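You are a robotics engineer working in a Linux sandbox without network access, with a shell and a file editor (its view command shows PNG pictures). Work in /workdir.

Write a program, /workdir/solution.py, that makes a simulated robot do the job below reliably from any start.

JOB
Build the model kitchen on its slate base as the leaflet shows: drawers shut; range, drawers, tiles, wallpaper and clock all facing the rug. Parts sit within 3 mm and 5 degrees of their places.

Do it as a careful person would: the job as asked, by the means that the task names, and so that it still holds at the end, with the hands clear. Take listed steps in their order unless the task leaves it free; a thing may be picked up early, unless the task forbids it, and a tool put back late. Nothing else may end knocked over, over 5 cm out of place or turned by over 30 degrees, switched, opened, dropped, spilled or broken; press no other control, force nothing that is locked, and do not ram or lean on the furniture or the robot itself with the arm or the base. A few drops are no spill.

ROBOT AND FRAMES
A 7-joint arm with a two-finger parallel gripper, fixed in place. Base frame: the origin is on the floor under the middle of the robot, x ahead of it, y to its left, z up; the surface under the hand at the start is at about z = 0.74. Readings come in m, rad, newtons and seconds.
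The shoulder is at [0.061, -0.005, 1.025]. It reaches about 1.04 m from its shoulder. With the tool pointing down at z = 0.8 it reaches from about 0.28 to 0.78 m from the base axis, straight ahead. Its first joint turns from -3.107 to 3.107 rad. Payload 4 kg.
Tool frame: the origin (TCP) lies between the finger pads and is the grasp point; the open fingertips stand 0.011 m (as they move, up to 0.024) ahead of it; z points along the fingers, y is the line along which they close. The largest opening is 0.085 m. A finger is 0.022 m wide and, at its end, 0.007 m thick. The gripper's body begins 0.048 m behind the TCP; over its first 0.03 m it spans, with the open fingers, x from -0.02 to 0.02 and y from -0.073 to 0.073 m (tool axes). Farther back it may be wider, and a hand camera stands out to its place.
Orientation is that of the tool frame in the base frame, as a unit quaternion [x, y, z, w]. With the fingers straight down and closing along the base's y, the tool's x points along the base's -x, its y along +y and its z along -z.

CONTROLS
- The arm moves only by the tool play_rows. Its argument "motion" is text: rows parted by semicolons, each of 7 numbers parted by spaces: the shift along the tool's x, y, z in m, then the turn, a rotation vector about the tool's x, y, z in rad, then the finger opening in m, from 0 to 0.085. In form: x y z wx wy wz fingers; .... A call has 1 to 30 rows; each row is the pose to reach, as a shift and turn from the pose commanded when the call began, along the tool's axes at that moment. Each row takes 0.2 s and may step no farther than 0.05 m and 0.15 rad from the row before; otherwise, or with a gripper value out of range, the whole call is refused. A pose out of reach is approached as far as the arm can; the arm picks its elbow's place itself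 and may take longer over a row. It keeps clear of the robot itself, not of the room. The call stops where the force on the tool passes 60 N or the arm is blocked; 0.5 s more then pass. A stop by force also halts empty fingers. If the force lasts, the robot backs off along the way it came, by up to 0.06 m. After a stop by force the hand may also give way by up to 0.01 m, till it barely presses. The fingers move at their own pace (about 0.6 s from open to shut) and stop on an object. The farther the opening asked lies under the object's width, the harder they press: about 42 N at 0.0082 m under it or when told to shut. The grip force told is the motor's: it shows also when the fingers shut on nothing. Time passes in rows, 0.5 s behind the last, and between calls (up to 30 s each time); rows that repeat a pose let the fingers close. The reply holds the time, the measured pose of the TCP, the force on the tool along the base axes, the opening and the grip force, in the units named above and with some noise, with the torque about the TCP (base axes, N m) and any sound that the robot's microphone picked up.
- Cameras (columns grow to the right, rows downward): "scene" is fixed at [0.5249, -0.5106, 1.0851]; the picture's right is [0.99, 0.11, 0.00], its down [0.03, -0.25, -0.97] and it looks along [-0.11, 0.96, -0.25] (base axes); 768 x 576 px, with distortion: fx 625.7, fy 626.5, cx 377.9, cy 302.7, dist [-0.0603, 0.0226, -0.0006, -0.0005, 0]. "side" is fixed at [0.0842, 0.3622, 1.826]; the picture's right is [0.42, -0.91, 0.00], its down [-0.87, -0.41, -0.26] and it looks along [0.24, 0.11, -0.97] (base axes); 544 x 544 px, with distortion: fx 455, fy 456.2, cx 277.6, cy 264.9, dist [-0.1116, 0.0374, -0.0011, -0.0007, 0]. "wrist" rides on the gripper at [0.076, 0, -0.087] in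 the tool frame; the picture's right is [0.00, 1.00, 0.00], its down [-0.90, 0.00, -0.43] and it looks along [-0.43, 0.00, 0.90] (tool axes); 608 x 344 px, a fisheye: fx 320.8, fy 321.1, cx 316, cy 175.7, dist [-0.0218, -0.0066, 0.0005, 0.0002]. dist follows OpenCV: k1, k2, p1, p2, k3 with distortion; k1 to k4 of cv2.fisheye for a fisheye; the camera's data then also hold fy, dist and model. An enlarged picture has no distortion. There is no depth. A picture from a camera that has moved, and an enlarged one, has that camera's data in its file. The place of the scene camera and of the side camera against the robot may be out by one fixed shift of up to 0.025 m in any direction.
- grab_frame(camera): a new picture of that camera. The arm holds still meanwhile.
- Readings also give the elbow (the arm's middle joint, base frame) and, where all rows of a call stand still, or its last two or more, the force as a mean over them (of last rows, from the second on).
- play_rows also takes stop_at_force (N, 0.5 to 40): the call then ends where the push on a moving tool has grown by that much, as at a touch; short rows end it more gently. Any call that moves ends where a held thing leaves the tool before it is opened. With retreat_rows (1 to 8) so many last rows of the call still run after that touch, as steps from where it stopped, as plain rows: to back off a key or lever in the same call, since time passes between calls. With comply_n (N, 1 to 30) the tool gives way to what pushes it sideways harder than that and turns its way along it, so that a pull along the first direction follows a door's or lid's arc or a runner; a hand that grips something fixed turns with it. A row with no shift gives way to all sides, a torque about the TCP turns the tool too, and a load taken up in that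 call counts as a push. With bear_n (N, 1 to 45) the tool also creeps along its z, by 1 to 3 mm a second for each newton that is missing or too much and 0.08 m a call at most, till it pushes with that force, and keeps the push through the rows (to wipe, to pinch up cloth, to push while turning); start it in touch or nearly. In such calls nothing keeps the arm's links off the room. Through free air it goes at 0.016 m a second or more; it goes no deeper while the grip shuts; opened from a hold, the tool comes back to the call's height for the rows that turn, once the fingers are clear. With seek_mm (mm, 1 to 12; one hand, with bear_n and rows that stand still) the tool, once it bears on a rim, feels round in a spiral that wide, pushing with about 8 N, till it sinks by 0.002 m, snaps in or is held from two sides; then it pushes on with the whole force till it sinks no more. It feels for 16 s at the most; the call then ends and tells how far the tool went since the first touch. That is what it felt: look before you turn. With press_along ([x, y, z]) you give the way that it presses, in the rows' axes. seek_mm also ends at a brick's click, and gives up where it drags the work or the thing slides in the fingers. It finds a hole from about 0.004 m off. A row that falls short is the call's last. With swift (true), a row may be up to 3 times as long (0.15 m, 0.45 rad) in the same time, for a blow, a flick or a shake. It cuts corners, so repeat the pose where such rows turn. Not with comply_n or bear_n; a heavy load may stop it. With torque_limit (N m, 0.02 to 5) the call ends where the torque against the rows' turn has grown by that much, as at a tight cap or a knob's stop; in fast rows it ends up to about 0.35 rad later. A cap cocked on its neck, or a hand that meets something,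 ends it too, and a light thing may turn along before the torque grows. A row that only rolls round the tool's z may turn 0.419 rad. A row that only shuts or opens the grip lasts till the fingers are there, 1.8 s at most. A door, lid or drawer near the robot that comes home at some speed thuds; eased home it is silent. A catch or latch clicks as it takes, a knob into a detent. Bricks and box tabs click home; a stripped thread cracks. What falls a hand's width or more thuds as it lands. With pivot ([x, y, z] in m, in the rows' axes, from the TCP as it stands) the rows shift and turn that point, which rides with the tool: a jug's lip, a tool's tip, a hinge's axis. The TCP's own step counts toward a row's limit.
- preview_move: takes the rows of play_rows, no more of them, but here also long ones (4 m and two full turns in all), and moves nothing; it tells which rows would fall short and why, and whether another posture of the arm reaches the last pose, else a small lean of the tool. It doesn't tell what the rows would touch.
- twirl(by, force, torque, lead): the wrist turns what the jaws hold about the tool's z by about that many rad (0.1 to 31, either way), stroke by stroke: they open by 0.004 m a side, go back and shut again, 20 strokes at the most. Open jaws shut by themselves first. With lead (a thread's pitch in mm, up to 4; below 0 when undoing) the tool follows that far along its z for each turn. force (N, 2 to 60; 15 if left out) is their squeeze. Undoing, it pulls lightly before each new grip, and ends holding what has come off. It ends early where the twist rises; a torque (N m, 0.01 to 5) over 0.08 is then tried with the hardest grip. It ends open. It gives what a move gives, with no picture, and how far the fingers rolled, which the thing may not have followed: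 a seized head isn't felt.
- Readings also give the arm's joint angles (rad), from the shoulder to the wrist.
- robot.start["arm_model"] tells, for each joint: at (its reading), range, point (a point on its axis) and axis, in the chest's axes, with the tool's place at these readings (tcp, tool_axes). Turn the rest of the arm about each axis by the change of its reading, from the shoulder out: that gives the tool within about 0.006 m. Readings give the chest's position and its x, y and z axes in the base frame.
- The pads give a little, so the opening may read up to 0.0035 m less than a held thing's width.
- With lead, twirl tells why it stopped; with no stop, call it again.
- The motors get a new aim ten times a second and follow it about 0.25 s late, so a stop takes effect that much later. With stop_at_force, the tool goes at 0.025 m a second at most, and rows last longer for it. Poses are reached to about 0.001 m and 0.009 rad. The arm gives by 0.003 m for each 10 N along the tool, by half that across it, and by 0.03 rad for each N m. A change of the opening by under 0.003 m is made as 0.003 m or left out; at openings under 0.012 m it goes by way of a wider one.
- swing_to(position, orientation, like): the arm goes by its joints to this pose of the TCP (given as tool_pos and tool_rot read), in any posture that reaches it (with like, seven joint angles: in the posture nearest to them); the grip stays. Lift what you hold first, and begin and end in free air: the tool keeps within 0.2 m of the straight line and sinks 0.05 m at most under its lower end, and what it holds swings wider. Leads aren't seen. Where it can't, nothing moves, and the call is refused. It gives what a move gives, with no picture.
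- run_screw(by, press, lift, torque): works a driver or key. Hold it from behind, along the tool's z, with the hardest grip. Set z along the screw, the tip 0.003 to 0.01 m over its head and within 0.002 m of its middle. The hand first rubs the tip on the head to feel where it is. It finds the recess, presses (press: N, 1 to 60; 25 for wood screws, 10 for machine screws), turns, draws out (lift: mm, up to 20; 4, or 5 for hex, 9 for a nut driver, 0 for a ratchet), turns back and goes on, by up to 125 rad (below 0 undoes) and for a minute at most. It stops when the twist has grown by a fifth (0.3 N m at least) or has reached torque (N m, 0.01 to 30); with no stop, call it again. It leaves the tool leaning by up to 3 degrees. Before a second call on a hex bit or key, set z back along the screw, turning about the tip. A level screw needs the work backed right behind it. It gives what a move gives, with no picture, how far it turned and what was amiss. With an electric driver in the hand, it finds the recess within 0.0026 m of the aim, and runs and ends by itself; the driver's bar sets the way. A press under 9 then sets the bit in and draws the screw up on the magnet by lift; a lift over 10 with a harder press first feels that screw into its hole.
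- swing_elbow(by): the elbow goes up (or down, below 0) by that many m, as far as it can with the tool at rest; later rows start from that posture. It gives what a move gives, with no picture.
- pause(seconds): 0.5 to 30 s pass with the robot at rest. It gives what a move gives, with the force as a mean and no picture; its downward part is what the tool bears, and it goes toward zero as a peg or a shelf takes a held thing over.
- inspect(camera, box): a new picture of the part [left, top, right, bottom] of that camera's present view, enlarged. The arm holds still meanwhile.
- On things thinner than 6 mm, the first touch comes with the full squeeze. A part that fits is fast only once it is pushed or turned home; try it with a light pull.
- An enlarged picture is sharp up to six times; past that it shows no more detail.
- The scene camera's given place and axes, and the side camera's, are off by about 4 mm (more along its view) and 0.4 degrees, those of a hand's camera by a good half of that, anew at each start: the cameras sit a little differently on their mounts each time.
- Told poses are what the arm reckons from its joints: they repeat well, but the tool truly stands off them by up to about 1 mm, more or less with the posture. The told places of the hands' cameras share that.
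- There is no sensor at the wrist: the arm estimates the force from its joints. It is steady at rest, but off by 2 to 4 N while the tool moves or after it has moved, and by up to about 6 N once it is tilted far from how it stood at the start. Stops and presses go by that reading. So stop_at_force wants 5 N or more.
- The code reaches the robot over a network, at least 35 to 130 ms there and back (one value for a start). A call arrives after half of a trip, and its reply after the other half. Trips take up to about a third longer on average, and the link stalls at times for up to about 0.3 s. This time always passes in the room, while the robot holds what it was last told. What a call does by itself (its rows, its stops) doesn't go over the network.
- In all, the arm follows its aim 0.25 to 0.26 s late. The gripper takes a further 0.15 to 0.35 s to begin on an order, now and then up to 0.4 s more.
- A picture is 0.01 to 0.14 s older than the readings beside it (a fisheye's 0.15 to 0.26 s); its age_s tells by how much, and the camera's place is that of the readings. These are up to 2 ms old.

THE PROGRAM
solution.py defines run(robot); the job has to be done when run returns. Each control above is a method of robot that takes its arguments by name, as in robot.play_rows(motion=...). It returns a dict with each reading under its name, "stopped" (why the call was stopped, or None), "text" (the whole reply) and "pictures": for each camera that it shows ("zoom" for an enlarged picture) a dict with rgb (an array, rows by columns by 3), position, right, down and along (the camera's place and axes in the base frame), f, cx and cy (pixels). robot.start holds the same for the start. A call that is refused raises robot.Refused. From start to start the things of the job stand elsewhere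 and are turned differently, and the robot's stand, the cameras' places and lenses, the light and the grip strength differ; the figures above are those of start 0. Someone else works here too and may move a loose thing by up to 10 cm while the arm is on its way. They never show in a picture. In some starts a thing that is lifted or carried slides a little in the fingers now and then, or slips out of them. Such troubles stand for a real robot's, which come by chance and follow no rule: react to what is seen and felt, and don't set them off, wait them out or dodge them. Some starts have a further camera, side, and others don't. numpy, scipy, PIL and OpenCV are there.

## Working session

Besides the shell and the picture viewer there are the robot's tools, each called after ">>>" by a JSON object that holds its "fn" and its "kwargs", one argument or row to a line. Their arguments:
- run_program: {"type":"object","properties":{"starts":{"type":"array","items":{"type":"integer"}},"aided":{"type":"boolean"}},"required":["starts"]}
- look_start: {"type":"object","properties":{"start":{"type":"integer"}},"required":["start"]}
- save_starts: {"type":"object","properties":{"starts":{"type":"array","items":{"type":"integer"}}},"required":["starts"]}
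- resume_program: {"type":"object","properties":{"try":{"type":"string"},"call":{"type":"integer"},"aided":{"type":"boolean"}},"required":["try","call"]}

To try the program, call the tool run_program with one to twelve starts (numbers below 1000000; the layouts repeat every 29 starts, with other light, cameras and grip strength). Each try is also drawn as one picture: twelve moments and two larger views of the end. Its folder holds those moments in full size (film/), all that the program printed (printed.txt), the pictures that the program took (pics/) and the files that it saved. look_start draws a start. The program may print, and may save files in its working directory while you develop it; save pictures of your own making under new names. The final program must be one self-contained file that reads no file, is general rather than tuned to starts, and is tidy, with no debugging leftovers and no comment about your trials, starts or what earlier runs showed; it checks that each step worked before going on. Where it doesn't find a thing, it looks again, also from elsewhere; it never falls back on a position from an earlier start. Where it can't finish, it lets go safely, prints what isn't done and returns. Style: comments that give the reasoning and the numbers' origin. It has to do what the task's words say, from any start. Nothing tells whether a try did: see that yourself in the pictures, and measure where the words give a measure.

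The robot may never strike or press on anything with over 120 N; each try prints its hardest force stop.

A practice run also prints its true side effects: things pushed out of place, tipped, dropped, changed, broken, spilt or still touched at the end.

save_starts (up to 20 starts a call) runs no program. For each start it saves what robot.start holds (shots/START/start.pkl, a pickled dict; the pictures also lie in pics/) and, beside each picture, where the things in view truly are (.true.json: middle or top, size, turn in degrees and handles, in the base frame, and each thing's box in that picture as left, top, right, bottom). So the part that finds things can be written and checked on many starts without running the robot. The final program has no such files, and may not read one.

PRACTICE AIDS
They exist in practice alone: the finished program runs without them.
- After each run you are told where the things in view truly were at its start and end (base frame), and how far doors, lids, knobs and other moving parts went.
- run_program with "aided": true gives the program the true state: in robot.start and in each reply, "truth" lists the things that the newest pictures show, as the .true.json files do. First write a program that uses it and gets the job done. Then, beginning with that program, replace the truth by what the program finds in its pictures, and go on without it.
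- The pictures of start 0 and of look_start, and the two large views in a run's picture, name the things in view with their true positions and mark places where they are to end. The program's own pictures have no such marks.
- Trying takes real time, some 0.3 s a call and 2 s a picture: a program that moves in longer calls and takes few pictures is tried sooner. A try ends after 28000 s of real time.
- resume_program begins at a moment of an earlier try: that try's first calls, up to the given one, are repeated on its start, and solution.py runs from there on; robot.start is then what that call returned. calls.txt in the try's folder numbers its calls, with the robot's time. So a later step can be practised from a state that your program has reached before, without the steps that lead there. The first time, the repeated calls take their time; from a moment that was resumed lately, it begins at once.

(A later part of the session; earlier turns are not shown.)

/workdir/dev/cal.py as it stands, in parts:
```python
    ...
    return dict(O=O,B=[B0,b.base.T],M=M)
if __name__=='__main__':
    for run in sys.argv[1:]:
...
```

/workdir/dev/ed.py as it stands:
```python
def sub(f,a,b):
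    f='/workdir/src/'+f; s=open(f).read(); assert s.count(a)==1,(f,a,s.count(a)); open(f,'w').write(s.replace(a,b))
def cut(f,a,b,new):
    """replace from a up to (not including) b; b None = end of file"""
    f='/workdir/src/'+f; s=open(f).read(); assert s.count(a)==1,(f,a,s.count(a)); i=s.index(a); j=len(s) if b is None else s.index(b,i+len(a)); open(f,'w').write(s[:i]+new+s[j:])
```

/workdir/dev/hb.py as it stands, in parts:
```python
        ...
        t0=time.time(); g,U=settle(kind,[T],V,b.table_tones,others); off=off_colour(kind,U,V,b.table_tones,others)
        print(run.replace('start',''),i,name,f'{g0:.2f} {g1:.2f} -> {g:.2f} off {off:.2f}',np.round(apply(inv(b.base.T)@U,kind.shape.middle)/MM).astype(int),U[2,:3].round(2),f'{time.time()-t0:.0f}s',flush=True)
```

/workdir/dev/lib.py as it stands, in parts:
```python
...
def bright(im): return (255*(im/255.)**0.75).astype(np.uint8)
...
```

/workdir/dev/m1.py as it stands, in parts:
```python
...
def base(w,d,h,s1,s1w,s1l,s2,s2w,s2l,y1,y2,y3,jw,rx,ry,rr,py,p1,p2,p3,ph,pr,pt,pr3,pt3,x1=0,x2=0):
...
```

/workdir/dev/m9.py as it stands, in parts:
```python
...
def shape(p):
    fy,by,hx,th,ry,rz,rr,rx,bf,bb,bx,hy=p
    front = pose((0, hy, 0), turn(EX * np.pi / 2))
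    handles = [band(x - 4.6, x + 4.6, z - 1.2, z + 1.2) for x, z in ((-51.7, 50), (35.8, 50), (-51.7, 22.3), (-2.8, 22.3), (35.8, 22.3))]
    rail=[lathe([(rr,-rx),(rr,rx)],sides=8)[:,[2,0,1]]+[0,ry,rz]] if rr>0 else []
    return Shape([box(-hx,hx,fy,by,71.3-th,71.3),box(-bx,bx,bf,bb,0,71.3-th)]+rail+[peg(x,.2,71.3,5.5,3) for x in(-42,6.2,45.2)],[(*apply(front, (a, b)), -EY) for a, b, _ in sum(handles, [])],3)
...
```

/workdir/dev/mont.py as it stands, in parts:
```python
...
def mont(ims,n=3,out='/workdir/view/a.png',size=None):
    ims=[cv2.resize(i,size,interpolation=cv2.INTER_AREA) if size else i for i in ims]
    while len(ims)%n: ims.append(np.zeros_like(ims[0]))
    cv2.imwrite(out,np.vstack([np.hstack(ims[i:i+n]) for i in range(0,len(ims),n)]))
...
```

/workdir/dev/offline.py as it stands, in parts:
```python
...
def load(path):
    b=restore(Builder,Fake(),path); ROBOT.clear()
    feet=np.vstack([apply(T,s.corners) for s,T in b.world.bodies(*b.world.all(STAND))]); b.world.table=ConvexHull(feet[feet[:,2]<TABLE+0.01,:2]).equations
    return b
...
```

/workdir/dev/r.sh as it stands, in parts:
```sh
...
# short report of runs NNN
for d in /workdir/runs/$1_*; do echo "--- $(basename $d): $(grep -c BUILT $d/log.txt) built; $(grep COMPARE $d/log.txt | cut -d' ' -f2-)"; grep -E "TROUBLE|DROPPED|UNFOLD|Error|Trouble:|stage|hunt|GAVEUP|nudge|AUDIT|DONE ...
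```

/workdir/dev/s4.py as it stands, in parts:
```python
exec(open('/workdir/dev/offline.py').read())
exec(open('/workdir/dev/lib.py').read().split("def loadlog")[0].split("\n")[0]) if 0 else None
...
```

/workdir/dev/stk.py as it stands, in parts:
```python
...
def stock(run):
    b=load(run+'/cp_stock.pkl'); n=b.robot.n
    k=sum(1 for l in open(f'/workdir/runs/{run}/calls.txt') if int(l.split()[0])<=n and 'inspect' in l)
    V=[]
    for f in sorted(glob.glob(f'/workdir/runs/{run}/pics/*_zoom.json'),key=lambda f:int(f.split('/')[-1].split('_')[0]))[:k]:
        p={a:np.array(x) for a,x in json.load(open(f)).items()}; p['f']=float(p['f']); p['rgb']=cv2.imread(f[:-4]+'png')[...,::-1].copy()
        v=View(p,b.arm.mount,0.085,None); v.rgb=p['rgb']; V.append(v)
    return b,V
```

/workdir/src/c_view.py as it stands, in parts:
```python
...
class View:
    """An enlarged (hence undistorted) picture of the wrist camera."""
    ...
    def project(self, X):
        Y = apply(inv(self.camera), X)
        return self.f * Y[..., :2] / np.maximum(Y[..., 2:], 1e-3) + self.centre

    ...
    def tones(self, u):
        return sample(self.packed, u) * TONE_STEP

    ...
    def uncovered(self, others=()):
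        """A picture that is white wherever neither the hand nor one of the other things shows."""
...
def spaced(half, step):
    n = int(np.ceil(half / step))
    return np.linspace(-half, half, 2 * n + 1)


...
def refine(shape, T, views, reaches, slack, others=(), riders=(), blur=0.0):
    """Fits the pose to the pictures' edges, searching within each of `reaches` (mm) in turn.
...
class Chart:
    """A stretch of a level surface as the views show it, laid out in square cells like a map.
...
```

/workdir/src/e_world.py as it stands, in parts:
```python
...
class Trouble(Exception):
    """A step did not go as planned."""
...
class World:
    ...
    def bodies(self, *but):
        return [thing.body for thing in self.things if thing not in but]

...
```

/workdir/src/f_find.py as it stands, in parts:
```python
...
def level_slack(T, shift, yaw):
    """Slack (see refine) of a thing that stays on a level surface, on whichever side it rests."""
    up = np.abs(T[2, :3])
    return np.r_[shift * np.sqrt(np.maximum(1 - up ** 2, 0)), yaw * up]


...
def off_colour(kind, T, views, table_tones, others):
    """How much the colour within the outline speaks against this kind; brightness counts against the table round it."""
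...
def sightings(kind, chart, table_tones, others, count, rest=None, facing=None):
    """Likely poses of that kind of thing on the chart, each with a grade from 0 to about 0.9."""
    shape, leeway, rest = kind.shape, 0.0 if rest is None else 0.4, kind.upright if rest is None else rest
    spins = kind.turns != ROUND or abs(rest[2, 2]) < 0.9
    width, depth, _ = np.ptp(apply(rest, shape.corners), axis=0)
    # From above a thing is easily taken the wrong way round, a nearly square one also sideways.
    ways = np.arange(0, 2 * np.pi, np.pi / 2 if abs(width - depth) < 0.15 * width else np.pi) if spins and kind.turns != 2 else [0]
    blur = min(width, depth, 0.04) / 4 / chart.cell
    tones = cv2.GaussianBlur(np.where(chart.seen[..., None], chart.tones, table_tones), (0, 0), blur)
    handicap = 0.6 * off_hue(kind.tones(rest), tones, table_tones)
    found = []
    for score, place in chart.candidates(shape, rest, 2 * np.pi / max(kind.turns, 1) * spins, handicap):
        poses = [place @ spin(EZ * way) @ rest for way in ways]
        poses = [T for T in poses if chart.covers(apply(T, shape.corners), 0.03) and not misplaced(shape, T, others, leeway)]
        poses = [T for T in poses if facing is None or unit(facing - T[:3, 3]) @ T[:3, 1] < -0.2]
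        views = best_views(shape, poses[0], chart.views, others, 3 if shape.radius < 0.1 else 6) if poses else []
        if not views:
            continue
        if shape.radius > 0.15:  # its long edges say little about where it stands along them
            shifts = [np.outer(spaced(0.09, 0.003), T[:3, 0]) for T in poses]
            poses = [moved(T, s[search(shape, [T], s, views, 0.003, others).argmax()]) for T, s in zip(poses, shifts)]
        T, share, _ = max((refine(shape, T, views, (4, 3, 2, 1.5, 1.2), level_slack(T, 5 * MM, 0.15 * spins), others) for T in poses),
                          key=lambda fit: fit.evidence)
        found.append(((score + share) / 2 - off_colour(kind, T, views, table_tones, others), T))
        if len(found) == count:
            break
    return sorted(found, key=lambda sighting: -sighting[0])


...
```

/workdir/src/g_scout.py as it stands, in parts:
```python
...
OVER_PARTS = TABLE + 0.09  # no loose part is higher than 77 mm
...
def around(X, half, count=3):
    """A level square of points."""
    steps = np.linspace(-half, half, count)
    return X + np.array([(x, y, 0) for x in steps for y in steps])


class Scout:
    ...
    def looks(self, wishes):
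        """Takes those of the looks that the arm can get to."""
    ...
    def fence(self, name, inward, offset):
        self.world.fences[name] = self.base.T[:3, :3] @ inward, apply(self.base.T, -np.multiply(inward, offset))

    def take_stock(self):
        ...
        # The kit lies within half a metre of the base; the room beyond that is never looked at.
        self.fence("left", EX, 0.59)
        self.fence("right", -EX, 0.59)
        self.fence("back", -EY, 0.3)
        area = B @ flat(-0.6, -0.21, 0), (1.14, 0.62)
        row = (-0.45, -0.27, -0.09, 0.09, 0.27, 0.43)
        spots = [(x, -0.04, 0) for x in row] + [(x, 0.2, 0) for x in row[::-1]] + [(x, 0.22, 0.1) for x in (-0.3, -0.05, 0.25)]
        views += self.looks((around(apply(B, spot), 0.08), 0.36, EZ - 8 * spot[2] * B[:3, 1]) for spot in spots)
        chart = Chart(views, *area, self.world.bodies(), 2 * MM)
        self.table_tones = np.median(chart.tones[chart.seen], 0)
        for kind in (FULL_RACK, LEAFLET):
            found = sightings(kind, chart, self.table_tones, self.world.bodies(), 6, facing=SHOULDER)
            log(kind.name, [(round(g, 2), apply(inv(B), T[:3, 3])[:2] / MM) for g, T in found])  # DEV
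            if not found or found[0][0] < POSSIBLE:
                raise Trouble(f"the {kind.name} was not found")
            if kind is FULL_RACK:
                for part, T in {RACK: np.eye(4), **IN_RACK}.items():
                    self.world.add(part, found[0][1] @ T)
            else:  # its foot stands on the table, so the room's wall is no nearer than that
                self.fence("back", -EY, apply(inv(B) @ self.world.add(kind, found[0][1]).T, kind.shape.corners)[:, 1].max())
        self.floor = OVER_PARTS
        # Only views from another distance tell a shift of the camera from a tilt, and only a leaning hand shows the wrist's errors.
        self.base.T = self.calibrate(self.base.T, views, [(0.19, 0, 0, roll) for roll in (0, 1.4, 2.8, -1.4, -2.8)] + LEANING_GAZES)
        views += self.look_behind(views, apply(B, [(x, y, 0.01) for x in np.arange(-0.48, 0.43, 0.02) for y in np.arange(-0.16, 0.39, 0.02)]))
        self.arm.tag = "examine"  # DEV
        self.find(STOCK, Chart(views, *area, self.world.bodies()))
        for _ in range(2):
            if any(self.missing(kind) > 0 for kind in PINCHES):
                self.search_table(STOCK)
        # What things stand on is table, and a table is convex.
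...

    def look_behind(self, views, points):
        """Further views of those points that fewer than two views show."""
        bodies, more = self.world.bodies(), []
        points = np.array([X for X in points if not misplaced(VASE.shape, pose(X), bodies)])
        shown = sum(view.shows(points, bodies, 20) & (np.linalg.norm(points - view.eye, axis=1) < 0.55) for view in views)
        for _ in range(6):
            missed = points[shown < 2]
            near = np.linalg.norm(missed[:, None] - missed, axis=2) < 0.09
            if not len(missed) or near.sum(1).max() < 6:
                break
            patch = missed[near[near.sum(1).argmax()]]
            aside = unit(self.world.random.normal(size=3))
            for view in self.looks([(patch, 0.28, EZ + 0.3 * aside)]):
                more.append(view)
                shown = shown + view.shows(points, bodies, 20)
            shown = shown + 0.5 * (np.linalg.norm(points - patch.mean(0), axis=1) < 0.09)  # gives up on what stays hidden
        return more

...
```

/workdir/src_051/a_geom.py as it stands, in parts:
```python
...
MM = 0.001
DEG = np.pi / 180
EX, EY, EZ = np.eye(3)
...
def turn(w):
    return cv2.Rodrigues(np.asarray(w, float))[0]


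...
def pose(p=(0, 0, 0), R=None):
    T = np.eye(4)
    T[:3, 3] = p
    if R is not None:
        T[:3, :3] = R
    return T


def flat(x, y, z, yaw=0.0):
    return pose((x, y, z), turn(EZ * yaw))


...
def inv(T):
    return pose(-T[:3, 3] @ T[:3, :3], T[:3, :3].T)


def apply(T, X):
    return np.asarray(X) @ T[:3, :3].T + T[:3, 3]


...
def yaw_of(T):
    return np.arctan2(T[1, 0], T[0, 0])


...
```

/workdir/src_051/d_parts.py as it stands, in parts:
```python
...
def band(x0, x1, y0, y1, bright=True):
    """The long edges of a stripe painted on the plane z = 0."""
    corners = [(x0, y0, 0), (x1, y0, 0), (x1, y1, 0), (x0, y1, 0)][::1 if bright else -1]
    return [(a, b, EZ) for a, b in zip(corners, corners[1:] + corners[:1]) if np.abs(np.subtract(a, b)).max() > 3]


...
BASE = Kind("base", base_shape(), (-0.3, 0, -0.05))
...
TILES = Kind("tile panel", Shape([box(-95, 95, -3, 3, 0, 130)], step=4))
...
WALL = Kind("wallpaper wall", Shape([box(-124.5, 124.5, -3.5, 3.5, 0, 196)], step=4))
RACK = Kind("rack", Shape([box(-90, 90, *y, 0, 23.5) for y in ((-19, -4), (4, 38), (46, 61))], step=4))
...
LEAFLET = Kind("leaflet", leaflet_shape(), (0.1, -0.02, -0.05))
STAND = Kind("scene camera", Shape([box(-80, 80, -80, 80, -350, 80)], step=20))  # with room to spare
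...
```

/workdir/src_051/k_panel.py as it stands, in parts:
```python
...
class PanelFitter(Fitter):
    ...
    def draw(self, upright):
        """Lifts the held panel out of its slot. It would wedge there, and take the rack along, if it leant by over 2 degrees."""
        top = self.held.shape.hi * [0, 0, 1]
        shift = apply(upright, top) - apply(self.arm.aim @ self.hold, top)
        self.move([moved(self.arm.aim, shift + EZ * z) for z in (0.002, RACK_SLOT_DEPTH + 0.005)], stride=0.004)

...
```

```bash
cd /workdir && sed -n 76,84p src/d_parts.py; sed -n 1,30p dev/lib.py | cut -c1-220; cat > dev/stock.py <<'E'
# rebuilds the stock-taking views of a run from its pics/ folder (no posture correction)
exec(open('/workdir/dev/offline.py').read())
import json,glob
def stockviews(run,n=None):
    b=load(run+'/cp_stock.pkl'); st=pickle.load(open(f'/workdir/runs/{run}/cp_stock.pkl','rb')); V=[]
    for f in sorted(glob.glob(f'/workdir/runs/{run}/pics/*_zoom.json'),key=lambda f:int(os.path.basename(f).split('_')[0])):
        if int(os.path.basename(f).split('_')[0])>st['n'] or n and len(V)>=n: break
        p={k:np.array(v) if isinstance(v,list) else v for k,v in json.load(open(f)).items()}; p['rgb']=cv2.imread(f[:-4]+'png')[...,::-1].copy()
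        v=View(p,b.arm.mount,0.085,None); v.rgb=p['rgb']; V.append(v)
    return b,V
if __name__=='__main__' and len(sys.argv)>1 and 'start' in sys.argv[1]:
    b,V=stockviews(sys.argv[1]); a,c=int(sys.argv[2]),int(sys.argv[3])
    ims=[]
    for i,v in list(enumerate(V))[a:c]:
        im=cv2.resize(v.rgb[...,::-1].copy(),(380,380),interpolation=cv2.INTER_AREA); cv2.putText(im,str(i),(5,20),0,.6,(0,0,255),2); ims.append(im)
    print(len(V)); mont(ims,4)
E
python3 dev/stock.py 056_start131 7 23
```

```text
    return Shape([drum, box(-10.9, 10.9, -6.85, 6.85, 0, 8.2)], [(p, q, -EY) for p, q in zip(dial, dial[1:])])


def leaflet_shape():
    """An A3 sheet with a printed frame, leaning back over its foot plate; the origin is under its lower edge."""
    sheet = pose((0, 0, 5), turn(EX * 60 * DEG))
    frame = band(-201.5, -200.5, 7, 250, False) + band(200.5, 201.5, 7, 250, False) + band(-201, 201, 6.8, 7.8, False)
    return Shape([apply(sheet, box(-210, 210, 0, 300, -3, 0)), box(-203, 203, 10, 192, 0, 4)],
                 [(*apply(sheet, (a, b)), sheet[:3, 2]) for a, b, _ in frame], 8)
import sys,pickle,glob,time,json,os,traceback
SAVED=[]; NOTE=[]; KNOWN={'time_s','tool_pos','tool_rot','wrist_force','ft_torque','opening','grasp_force','joint angles','elbow','chest position','chest axes','text','pictures','stopped','arm_model','truth','mean force'
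log=print
for _f in sorted(glob.glob('/workdir/src/[a-z]_*.py')): exec(compile(open(_f).read(),_f,'exec'))
sys.path.insert(0,'/workdir/dev')
from mont import mont
np.set_printoptions(precision=2,suppress=True,linewidth=180)
def loadrun(d,M=None):
    L=pickle.load(open(d+'/log.pkl','rb')); M=np.eye(4) if M is None else M; V=[]
    for l in L['pics']: v=View(l['pic'],M,l['opening'],None); v.tag=l['tag']; V.append(v)
    return L,V
def untone(t):
    m,a,b=t[...,0],t[...,1]/1.5,t[...,2]; g=m-(a-b)/3
    return np.clip(np.exp(np.stack([g-b,g,g+a],-1))-12,0,255).astype(np.uint8)
def bright(im): return (255*(im/255.)**0.75).astype(np.uint8)
def draw(v,items,crop=True,size=608,m=20,dot=14):
    lo=np.zeros(2); hi=v.size*1.
    if crop:
        us=np.vstack([v.project(apply(T,s.corners)) for s,T in items]); lo=np.maximum(us.min(0)-m,0); hi=np.minimum(us.max(0)+m,v.size)
    k=size/max(max(hi-lo),10)
    im=bright(cv2.warpAffine(v.rgb[...,::-1],np.array([[k,0,-k*lo[0]],[0,k,-k*lo[1]]]),(size,size),flags=cv2.INTER_CUBIC)).copy()
    for n,(s,T) in enumerate(items):
        i=v.outline(s,T,items[:n]+items[n+1:])
        for u in (v.project(apply(T,s.p[i]))-lo)*k: cv2.circle(im,(int(u[0]*16),int(u[1]*16)),dot,(0,0,255),-1,cv2.LINE_AA,4)
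    return im
def truth(s):
    th={}
    for f in glob.glob(f'/workdir/shots/{s%29}/pics/*.true.json'):
        for t in json.load(open(f))['things']: th[(t['name'],*t['centre'])]=t
    return list(th.values())
79
```

View /workdir/view/a.png

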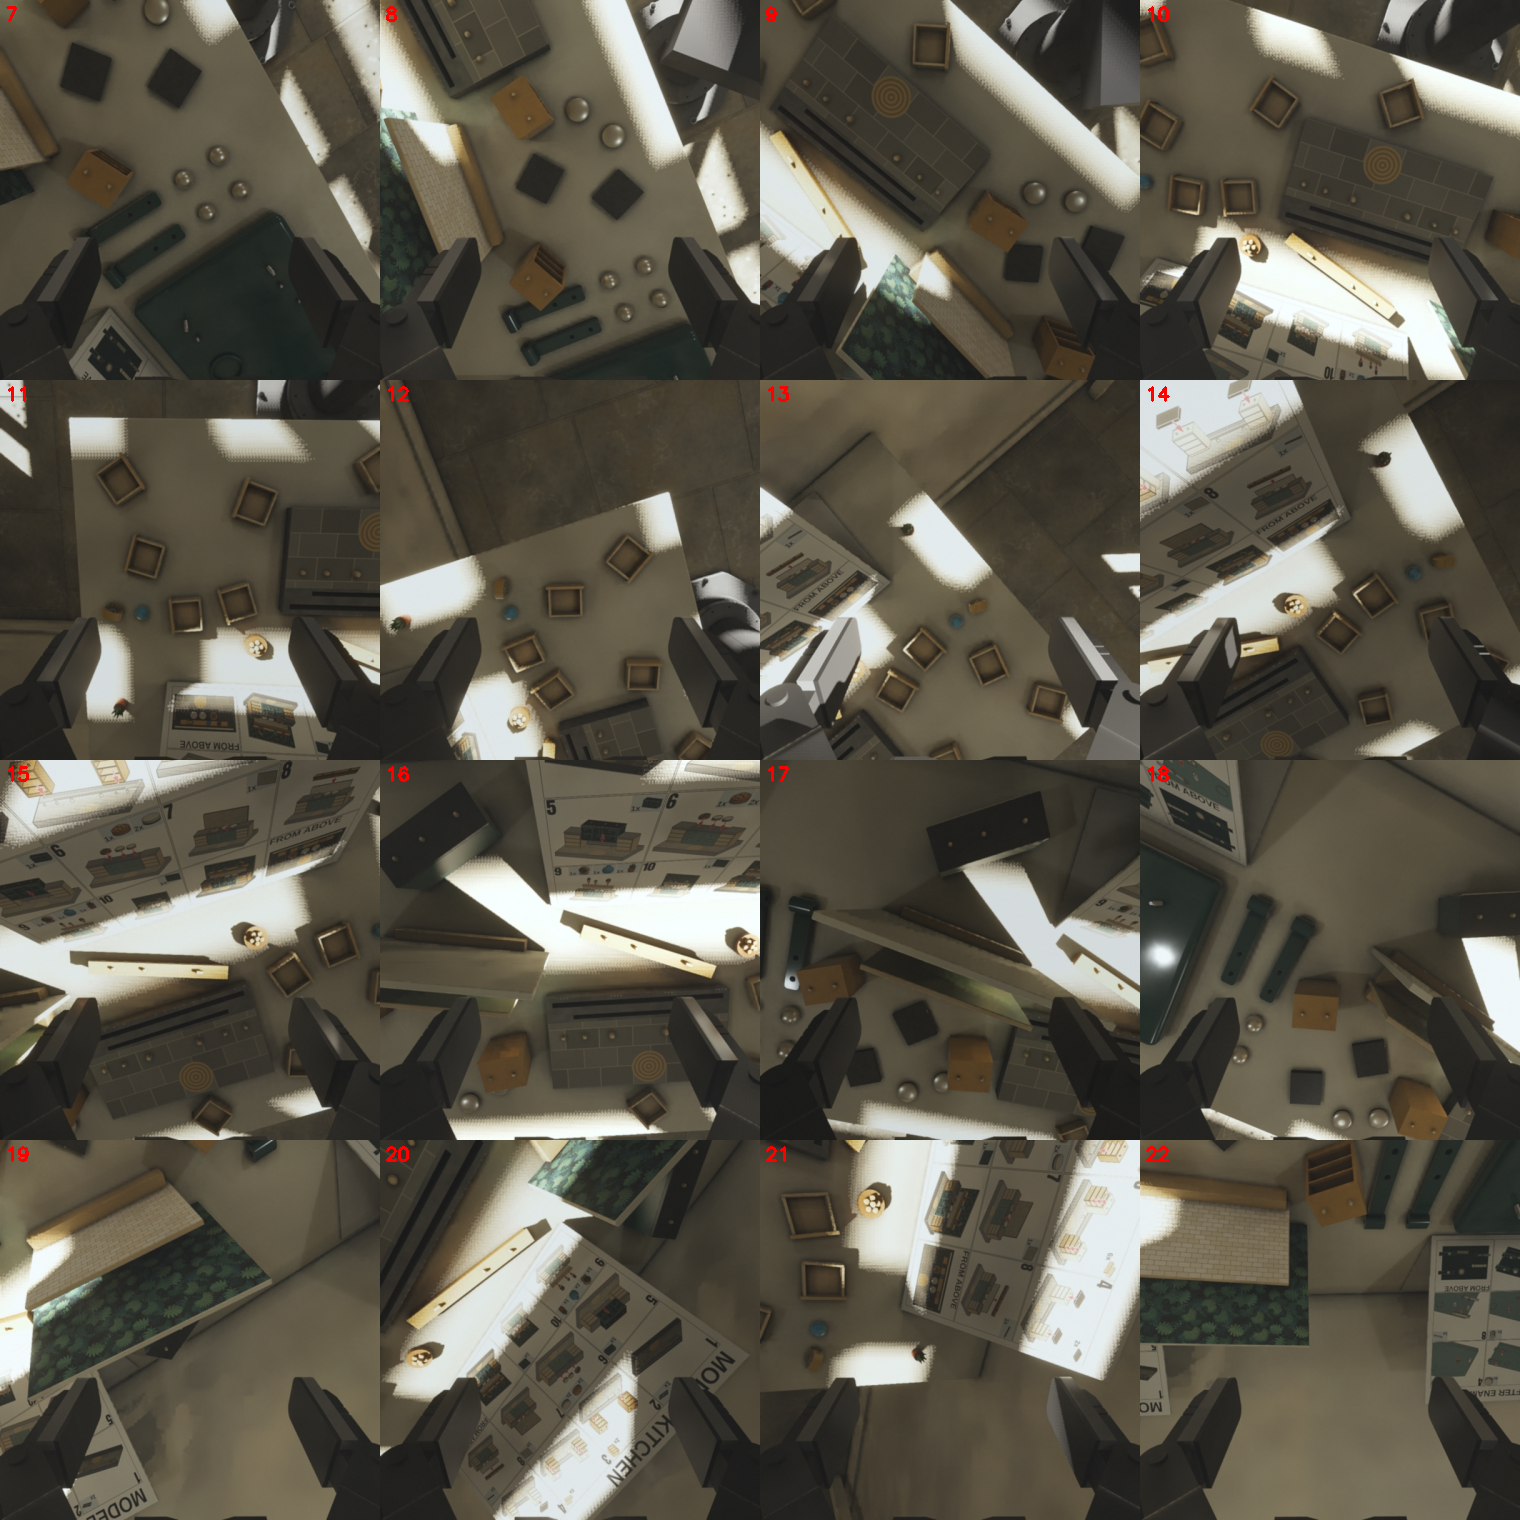

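```bash
cd /workdir && cat > dev/lf.py <<'E'
__name__='x'
exec(open('/workdir/dev/stock.py').read())
b,V=stockviews('051_start58',24)
T=b.world.all(LEAFLET)[0].T; T=refine(LEAFLET.shape,T,V[7:],(4,3,2,1.5),level_slack(T,5*MM,0.05),b.world.bodies(*b.world.all(LEAFLET))).T
S=T@pose((0,0,5*MM),turn(EX*60*DEG)); xs=np.arange(-220,220,0.5); ys=np.arange(310,-10,-0.5)
P=np.stack(np.broadcast_arrays(xs[None,:],ys[:,None],0*ys[:,None]),-1)*MM; X=apply(S,P); acc=np.zeros((*P.shape[:2],3)); w=np.zeros(P.shape[:2])
for v in V[7:]:
    u=v.project(X).astype(np.float32); m=cv2.remap(v.uncovered(b.world.bodies(*b.world.all(LEAFLET))),u,None,cv2.INTER_NEAREST)>0
    k=m*np.linalg.norm(X-v.eye,axis=2)**-6*(apply(inv(v.camera),X)[...,2]>0); acc+=cv2.remap(v.rgb,u,None,cv2.INTER_LINEAR)*k[...,None]; w+=k
im=(acc/np.maximum(w,1e-9)[...,None]); g=im.mean(2)
from scipy.signal import find_peaks
r=np.median(g[:,60:-60],1); print('rows',ys[find_peaks(-r,prominence=4)[0]]); c=np.median(g[130:590],0); print('cols',xs[find_peaks(-c,prominence=4)[0]])
cv2.imwrite('/workdir/view/a.png',bright(im.astype(np.uint8)[...,::-1]))
E
python3 dev/lf.py; grep -n "def band" -A8 src/*.py; grep -n "class Shape" -A48 src/a_geom.py
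```

```text
rows [298.5 293.5 286.  282.5 277.5 270.  258.  216.5 183.  181.5 179.5 135.5 130.5 125.5 110.5  95.   85.   62.5  43.5  35.5   7.   -1.5]
cols [-201.  -161.  -150.5 -136.  -129.  -125.5 -101.5 -100.   -63.5  -37.   -33.5  -25.5   -0.5    1.    31.    34.    74.5  100.   101.   109.   116.   117.   121.   136.   147.
  160.5  176.5  180.5  201.   212. ]
src/d_parts.py:6:def band(x0, x1, y0, y1, bright=True):
src/d_parts.py-7-    """The long edges of a stripe painted on the plane z = 0."""
src/d_parts.py-8-    corners = [(x0, y0, 0), (x1, y0, 0), (x1, y1, 0), (x0, y1, 0)][::1 if bright else -1]
src/d_parts.py-9-    return [(a, b, EZ) for a, b in zip(corners, corners[1:] + corners[:1]) if np.abs(np.subtract(a, b)).max() > 3]
src/d_parts.py-10-
src/d_parts.py-11-
src/d_parts.py-12-def ring(x, y, r, bright):
src/d_parts.py-13-    a = np.linspace(0, 2 * np.pi, 33)[::1 if bright else -1]
src/d_parts.py-14-    corners = np.c_[x + r * np.cos(a), y + r * np.sin(a), 0 * a]
96:class Shape:
97-    """A rigid thing as a union of convex solids, with points spaced along all its edges.
98-
99-    `paint` lists strokes (from, to, normal) of patterns on a face; each is brighter on its left.
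100-    `vague` solids stand for parts without a clear outline: they take up room and hide, no more.
101-    """
102-
103-    grazing = 0.03  # rad; the near edge of a face seen at a flatter angle merges with its far edge
104-
105-    def __init__(self, solids, paint=(), step=2.0, vague=()):
106-        sharp, solids = len(solids), [*solids, *vague]
107-        self.solids, self.paint = [corners * MM for corners in solids], paint
108-        self.corners = np.vstack(self.solids)
109-        self.planes, edges = [], []
110-        for number, corners in enumerate(solids):
111-            hull = ConvexHull(corners * MM)
112-            self.planes.append(np.unique(hull.equations.round(7), axis=0))
113-            for i, (tri, others) in enumerate(zip(hull.simplices, hull.neighbors)):
114-                for k, j in enumerate(others):
115-                    n1, n2 = hull.equations[i, :3], hull.equations[j, :3]
116-                    if i < j and n1 @ n2 < 0.9999:
117-                        edges.append((*np.delete(hull.points[tri], k, 0), n1, n2, np.zeros(3), number))
118-        for a, b, n in paint:
119-            a, b, n = np.array(a) * MM, np.array(b) * MM, np.array(n, float)
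120-            edges.append((a, b, n, n, unit(np.cross(n, b - a)), -1))
121-        rows, owner = [], []
122-        for a, b, n1, n2, bright, number in edges:
123-            count = int(np.ceil(np.linalg.norm(b - a) / (step * MM) - 0.01))
124-            for s in (np.arange(count) + 0.5) / count:
125-                rows.append([a + s * (b - a), (b - a) / count, n1, n2, bright])
126-                owner.append(number)
127-        p, span, n1, n2, bright = np.array(rows).transpose(1, 0, 2)
128-        # An edge that lies flush against another solid of the same thing does not show.
129-        e = 0.05 * MM
130-        out1, out2 = unit(n1 - n2 * np.sum(n1 * n2, 1)[:, None]), unit(n2 - n1 * np.sum(n1 * n2, 1)[:, None])
131-        keep = np.ones(len(p), bool)
132-        for number, h in enumerate(self.planes):
133-            for probe in (p + e * (out1 - n2), p + e * (out2 - n1)):
134-                keep &= ((probe @ h[:, :3].T + h[:, 3]).max(1) > 0) | np.isin(owner, (number, -1))
135-        self.p, self.span, self.n1, self.n2, self.bright = p[keep], span[keep], n1[keep], n2[keep], bright[keep]
136-        self.sharp = np.array(owner)[keep] < sharp
137-        self.crease = (np.sum(self.n1 * self.n2, 1) < np.cos(40 * DEG)) | self.bright.any(1)
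138-        self.all_planes, self.first_plane = np.vstack(self.planes), np.cumsum([0] + [len(h) for h in self.planes[:-1]])
139-        self.lo, self.hi = self.corners.min(0), self.corners.max(0)
140-        self.middle, self.radius = (self.lo + self.hi) / 2, np.linalg.norm(self.hi - self.lo) / 2
141-
142-    def weighted(self, counts):
143-        """A copy in which each edge point counts that many times in a fit."""
144-        twin = copy.copy(self)
```

View /workdir/view/a.png

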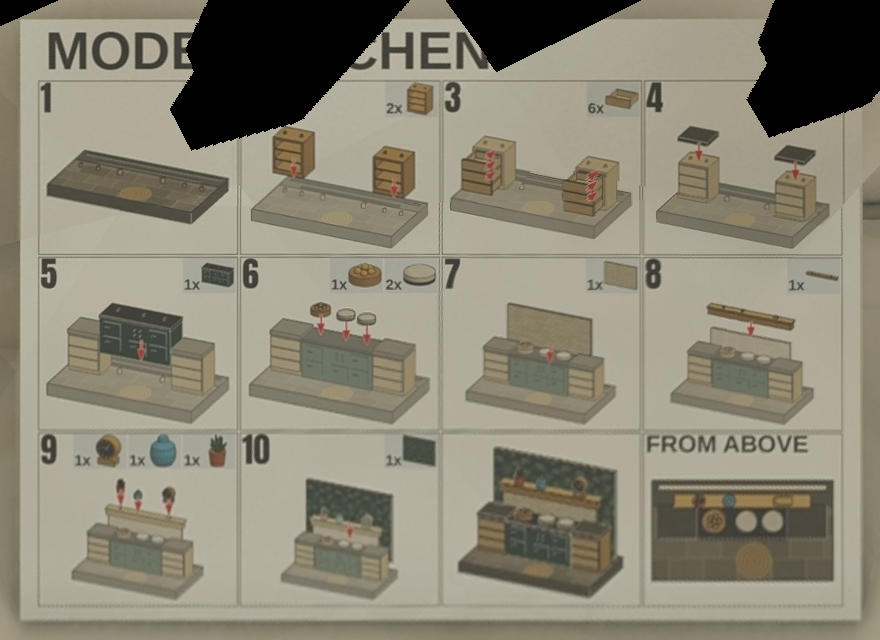

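```bash
cd /workdir && python3 - <<'E'
exec(open('/workdir/dev/ed.py').read())
sub('d_parts.py',"""    frame = band(-201.5, -200.5, 7, 250, False) + band(200.5, 201.5, 7, 250, False) + band(-201, 201, 6.8, 7.8, False)
""","""    frame = [stroke for x in np.linspace(-201, 201, 5) for stroke in band(x - 0.6, x + 0.6, 7, 270, False)]
    frame += [stroke for y in np.linspace(7.3, 270, 4) for stroke in band(-201, 201, y - 0.6, y + 0.6, False)]
""")
sub('d_parts.py',"An A3 sheet with a printed frame,","An A3 sheet with a printed grid of four by three pictures,")
E
cat > dev/lf2.py <<'E'
__name__='x'
exec(open('/workdir/dev/stock.py').read())
for run in sys.argv[1:]:
    b,V=stockviews(run.replace('_','_start'),22); t0=time.time()
    B=pose((*b.base.T[:2,3],TABLE),b.base.T[:3,:3]); area=B@flat(-0.6,-0.21,0),(1.14,0.62)
    bodies=[t.body for t in b.world.things if t.kind in (BASE,STAND)]
    chart=Chart(V,*area,bodies,2*MM); bodies+=[t.body for t in b.world.things if t.kind in (RACK,TILES,WALL)]
    found=sightings(LEAFLET,chart,b.table_tones,bodies,6,facing=SHOULDER)
    print(run,len(chart.layers),'was',apply(inv(B),b.world.all(LEAFLET)[0].T[:3,3])[:2].round(3)*1000,[(round(float(g),2),*(apply(inv(B),T[:3,3])[:2]/MM).round().astype(int).tolist(),round(yaw_of(inv(B)@T)/DEG)) for g,T in found[:4]],f'{time.time()-t0:.0f}s',flush=True)
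E
(python3 dev/lf2.py 056_131 056_127 056_107 056_145 056_162 056_163 051_58 051_59 > /tmp/a1 &  python3 dev/lf2.py 056_124 056_121 056_129 051_60 051_61 051_62 051_63 051_64 > /tmp/a2; wait); cat /tmp/a1 /tmp/a2; grep -h "^\[[0-9]*\] leaflet" runs/05*/log.txt runs/04[78]*/log.txt | sed 's/np.float64//g; s/array//g; s/  */ /g' | cut -d' ' -f3-5 | tr '\n' ' ' | tr -d '(['
```

```text
056_131 5 was [-345. -188.] [(0.36, 95, 201, -1), (0.24, 82, 113, 1), (0.22, 44, 143, -21), (0.22, -46, 178, -21)] 4s
056_127 5 was [103.  78.] [(0.49, 122, 173, 1), (0.3, 103, 80, 0), (0.25, 102, 104, -5), (0.24, 123, 153, 0)] 5s
056_107 5 was [146. 179.] [(0.48, 146, 178, 1), (0.26, 149, 99, 0), (0.23, 41, 183, -2), (0.23, -60, 184, -4)] 4s
056_145 5 was [117. 203.] [(0.53, 117, 203, -2), (0.24, -392, -188, 0), (0.21, 86, 89, -8), (0.21, 81, 75, -2)] 4s
056_162 5 was [132. 196.] [(0.51, 132, 197, 2), (0.5, 132, 197, 2), (0.45, 32, 193, 2), (0.24, 122, 135, 1)] 4s
056_163 5 was [100. 202.] [(0.41, 100, 202, 0)] 3s
051_58 5 was [117. 204.] [(0.55, 117, 204, -2), (0.41, 218, 201, -2), (0.23, -345, -187, 0), (0.23, -347, -187, 0)] 4s
051_59 5 was [143. 204.] [(0.49, 143, 200, 0), (0.2, 126, 75, -1), (0.19, 127, 75, -1), (0.18, 90, 76, -1)] 4s
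056_124 5 was [113. 212.] [(0.49, 113, 212, 0), (0.29, 105, 115, 0), (0.24, -343, -189, 0), (0.24, -438, -188, 0)] 4s
056_121 5 was [100. 201.] [(0.49, 100, 202, 0), (0.38, 0, 203, 0), (0.38, 0, 203, 0), (0.36, -100, 203, 0)] 4s
056_129 5 was [ 27. 212.] [(0.54, 28, 212, 0), (0.42, -72, 212, 0), (0.41, -72, 212, 0), (0.41, -72, 212, 0)] 4s
051_60 5 was [150. 212.] [(0.49, 151, 212, 0), (0.3, -50, 213, 0), (0.29, -50, 213, 0), (0.29, -50, 213, 0)] 4s
051_61 5 was [180. 190.] [(0.49, 180, 192, -1), (0.24, 176, 91, 0), (0.22, 176, 91, 0)] 4s
051_62 5 was [ 80. 199.] [(0.51, 80, 198, 0), (0.41, -20, 198, 0), (0.22, -339, -188, 0), (0.22, 59, 87, -7)] 4s
051_63 5 was [101. 202.] [(0.5, 101, 201, 0), (0.42, 0, 201, 0), (0.4, 0, 201, 0), (0.4, -100, 201, 0)] 4s
051_64 5 was [117. 208.] [(0.52, 117, 208, 2), (0.4, 218, 211, 2), (0.25, 79, 78, 1), (0.25, -27, 77, 0)] 4s
0.5),  96.34, 0.61),  99.59, 0.58), 100.68, 213.5 0.55), 117.46, 204.8 0.57),  27.74, 0.61), 108.88, 206.87])), 0.62),  99.94, 0.62),  99.93, 0.61), 123.11, 213.62])), 0.61),  99.68, 0.62), 117.57, 203.65])), 0.4), 142.72, 203.12])), 0.48), 151.51, 211.71])), 0.5), 179.94, 190.48])), 0.63),  80.55, 0.62),  99.66, 0.61), 117.1 , 0.61),  99.61, 0.65), 112.9 , 0.56), 100.9 , 0.49), 147.15, 178.05])), 0.55),  99.31, 0.55), 113.06, 212.39])), 0.36), 102.78, 78.52])), 0.57),  28.48, 0.34), -345.81, -187.57])), 0.6), 117.48, 203.47])), 0.59), 133.43, 196.73])), 0.48), 100.03, 201.63])), 0.58), 100.96, 213.3 0.63), 117.57, 203.36])), 0.42), 174.53, 201.27])), 0.61),  93.2 0.6), 108.45, 207.06])), 0.55), 134.46, 197.81])), 0.63),  99.96, 0.55), 116.88, 210.43])), 0.61), 147.12, 177.44])), 0.6),  80.5 0.52), 116.29, 208.17])), 0.55), 174.26, 204.63])), 0.55), 100.73, 201.76])), 0.54), 100.21, 201.8 0.5),  97.16, 0.55),  88.04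, 0.5),  97.25, 0.46), 123.84, 209.38])), 0.49), 100.06, 197.82])), 0.52), 101.35, 202.22])), 0.6),  80.37, 
```

```bash
cd /workdir && python3 - <<'E'
exec(open('/workdir/dev/ed.py').read())
cut('g_scout.py',"        chart = Chart(views, *area, self.world.bodies(), 2 * MM)\n        self.table_tones","        self.floor = OVER_PARTS\n        # Only views",'''        chart = Chart(views, *area, self.world.bodies(), 2 * MM)
        self.table_tones = np.median(chart.tones[chart.seen], 0)
        rack = self.find_tall(FULL_RACK, views, area)
        for part, T in {RACK: np.eye(4), **IN_RACK}.items():
            self.world.add(part, rack @ T)
        leaflet = self.world.add(LEAFLET, self.find_tall(LEAFLET, views, area))
        # Its foot stands on the table, so the room's wall is no nearer than that.
        self.fence("back", -EY, apply(inv(B) @ leaflet.T, leaflet.shape.corners)[:, 1].max())
''')
sub('g_scout.py','''    def look_behind(self, views, points):''','''    def find_tall(self, kind, views, area):
        """The pose of the rack or the leaflet; chance gets grades of up to 0.34. While there is doubt, further views are added."""
        bodies, (corner, size) = self.world.bodies(), area
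        for enough in (0.42, 0.38, 0.34):
            found = sightings(kind, Chart(views, *area, bodies, 2 * MM), self.table_tones, bodies, 8, facing=SHOULDER)
            log(kind.name, [(round(g, 2), apply(inv(self.base.T), T[:3, 3])[:2] / MM) for g, T in found[:4]])  # DEV
            if found and found[0][0] > enough:
                return found[0][1]
            spots = [apply(T, kind.shape.middle + EX * kind.shape.hi[0] * s) for _, T in found[:1] for s in (-0.8, 0, 0.8)]
            spots += [apply(corner, (*self.world.random.uniform(0.2, 0.8, 2) * size, 0.05)) for _ in range(2)]
            views += self.looks((around(X, 0.08), 0.3, EZ - self.world.random.uniform(0.4, 1.2) * corner[:3, 1]) for X in spots)
        raise Trouble(f"the {kind.name} was not found")

    def look_behind(self, views, points):''')
sub('f_find.py',"spaced(0.09, 0.003)","spaced(0.11, 0.003)")
E
for d in runs/04[78]_* runs/05*; do echo -n "$(basename $d|sed s/_start/_/): "; awk '/COMPARE/{exit} / -> clock/{gsub(/[\[\]]/,""); printf "%s>%s(%d,%d) ",$(NF-5),$(NF-2),$(NF-1),$NF}' $d/log.txt; echo; done | cut -c1-150 | awk 'NF>2 || !/>0.[6-9]/' ;  for k in clock vase plant "scone board" "hotplate lid"; do echo -n "$k: "; for d in runs/04[78]_* runs/05*; do awk '/COMPARE/{exit} {print}' $d/log.txt | grep -o -e "-> $k 0\.[0-9]*" | grep -o "0\.[0-9]*" | sort -r | head -1; done | sort | tr '\n' ' '; echo; done
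```

```text
048_21: 0.44>0.26(575,296) 0.44>0.26(533,307) 0.38>0.30(-585,129) 0.36>0.35(-587,-43) 0.44>0.24(40,-177) 0.43>0.29(489,318) 0.36>0.00(182,406) 0.34>0.
048_22: 0.46>0.49(277,407) 0.42>0.45(298,408) 0.39>0.37(-587,145) 0.36>0.40(-585,144) 0.44>0.50(275,410) 0.42>0.34(-48,-227) 0.41>0.49(291,410) 0.40>0
048_25: 0.35>0.39(-593,-76) 0.34>0.42(-621,399) 0.48>0.30(-413,-190) 0.41>0.40(-86,-195) 0.40>0.44(300,-98) 0.39>0.40(78,-197) 0.36>0.41(-168,-204) 0.
051_59: 0.45>0.54(377,138) 
056_107: 0.49>0.38(-616,208) 0.44>0.47(-135,-90) 0.39>0.48(-135,-90) 0.35>0.39(-25,-91) 0.41>0.50(-125,-90) 0.40>0.41(174,-156) 0.35>0.26(451,225) 0.3
056_124: 0.40>0.39(-50,102) 0.50>0.63(333,-52) 
056_127: 0.45>0.47(339,197) 0.40>0.37(455,251) 0.39>0.49(178,-179) 0.39>0.51(154,-179) 
056_131: 0.52>0.46(386,90) 0.35>0.48(387,90) 0.33>0.43(-106,-204) 0.42>0.49(387,90) 0.33>0.37(-86,-148) 0.44>0.53(386,90) 
clock: 0.47 0.50 0.50 0.51 0.53 0.54 0.61 0.62 0.62 0.62 0.63 0.63 0.63 0.64 0.64 0.64 0.64 0.64 0.65 0.65 0.65 0.66 0.66 0.66 0.67 0.67 0.67 0.67 0.68 0.68 0.68 0.68 0.69 0.70 0.70 0.70 0.70 0.70 0.71 0.71 0.71 0.72 0.73 0.78 0.80 0.80 0.81 0.81 0.82 0.87 
vase: 0.54 0.66 0.66 0.66 0.66 0.67 0.69 0.71 0.71 0.71 0.73 0.73 0.74 0.74 0.75 0.75 0.75 0.76 0.76 0.77 0.77 0.77 0.77 0.77 0.78 0.78 0.78 0.78 0.78 0.78 0.78 0.78 0.78 0.78 0.78 0.78 0.78 0.79 0.79 0.79 0.79 0.79 0.79 0.79 0.79 0.80 0.80 0.80 0.80 0.80 
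plant: 0.53 0.55 0.57 0.64 0.65 0.65 0.66 0.66 0.66 0.67 0.67 0.67 0.67 0.67 0.67 0.67 0.69 0.69 0.69 0.70 0.70 0.70 0.70 0.70 0.70 0.70 0.70 0.71 0.71 0.71 0.71 0.71 0.71 0.71 0.71 0.71 0.71 0.72 0.72 0.72 0.72 0.72 0.72 0.74 0.75 0.75 0.75 0.75 0.75 0.77 
scone board: 0.70 0.71 0.73 0.74 0.76 0.76 0.78 0.80 0.82 0.82 0.82 0.82 0.82 0.82 0.82 0.82 0.83 0.83 0.83 0.83 0.83 0.83 0.84 0.84 0.84 0.84 0.84 0.84 0.85 0.85 0.85 0.85 0.85 0.85 0.86 0.86 0.86 0.86 0.87 0.87 0.87 0.87 0.87 0.87 0.88 0.88 0.89 0.89 0.90 
hotplate lid: 0.73 0.74 0.75 0.76 0.76 0.77 0.78 0.78 0.78 0.78 0.79 0.79 0.79 0.79 0.79 0.79 0.80 0.80 0.80 0.80 0.80 0.81 0.81 0.81 0.81 0.81 0.81 0.82 0.82 0.82 0.82 0.82 0.82 0.82 0.82 0.82 0.83 0.83 0.83 0.84 0.84 0.84 0.84 0.85 0.85 0.85 0.85 0.86 0.86 
```

```bash
cd /workdir && cat > dev/ck.py <<'E'
__name__='x'
exec(open('/workdir/dev/stock.py').read())
ims=[]
for run,xy in (('056_start107',(174,-156.7)),('056_start107',(-125,-90.5)),('056_start131',(386.8,90.8)),('056_start127',(339,197.6)),('056_start127',(154.9,-179.8)),('051_start59',(377,138))):
    b,V=stockviews(run); X=apply(b.base.T,(xy[0]*MM,xy[1]*MM,-BASE_HEIGHT+0.015))
    near=[v for v in V if np.linalg.norm(v.project(X)-v.size/2)<45 and np.linalg.norm(v.eye-X)<0.3][-2:]
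    if len(near)<2: print(run,'few'); continue
    bodies=b.world.bodies(*b.world.all(CLOCK),*b.world.all(LEAFLET)); r=CLOCK.shape.radius
    chart=Chart(near,pose((*(X[:2]-r-0.025),TABLE)),(2*r+0.05,)*2,bodies,MM)
    f=sightings(CLOCK,chart,b.table_tones,bodies,2)
    T=f[0][1]; fit=refine(CLOCK.shape,T,near,(1.2,),level_slack(T,MM,0.05),bodies); f2=refine(CLOCK.shape,T,near,CLOSE_FIT,level_slack(T,3*MM,0.1),bodies,blur=BLUR)
    print(run,xy,[round(float(g),2) for g,_ in f],'share',round(fit.share,2),round(f2.share,2),'off',round(off_colour(CLOCK,T,near,b.table_tones,bodies),2),b.table_tones)
    for v in near: ims.append(draw(v,[(CLOCK.shape,T)],size=380,m=90,dot=10))
mont(ims,4)
E
python3 dev/ck.py
```

```text
056_start107 few
056_start107 (-125, -90.5) [0.38, 0.28] share 0.49 0.5 off 0.13 [4.61 0.1  0.17]
056_start131 (386.8, 90.8) [0.49, 0.37] share 0.55 0.51 off 0.02 [4.46 0.09 0.18]
056_start127 few
056_start127 few
051_start59 (377, 138) [0.51, 0.22] share 0.68 0.61 off 0.03 [4.49 0.1  0.16]
```

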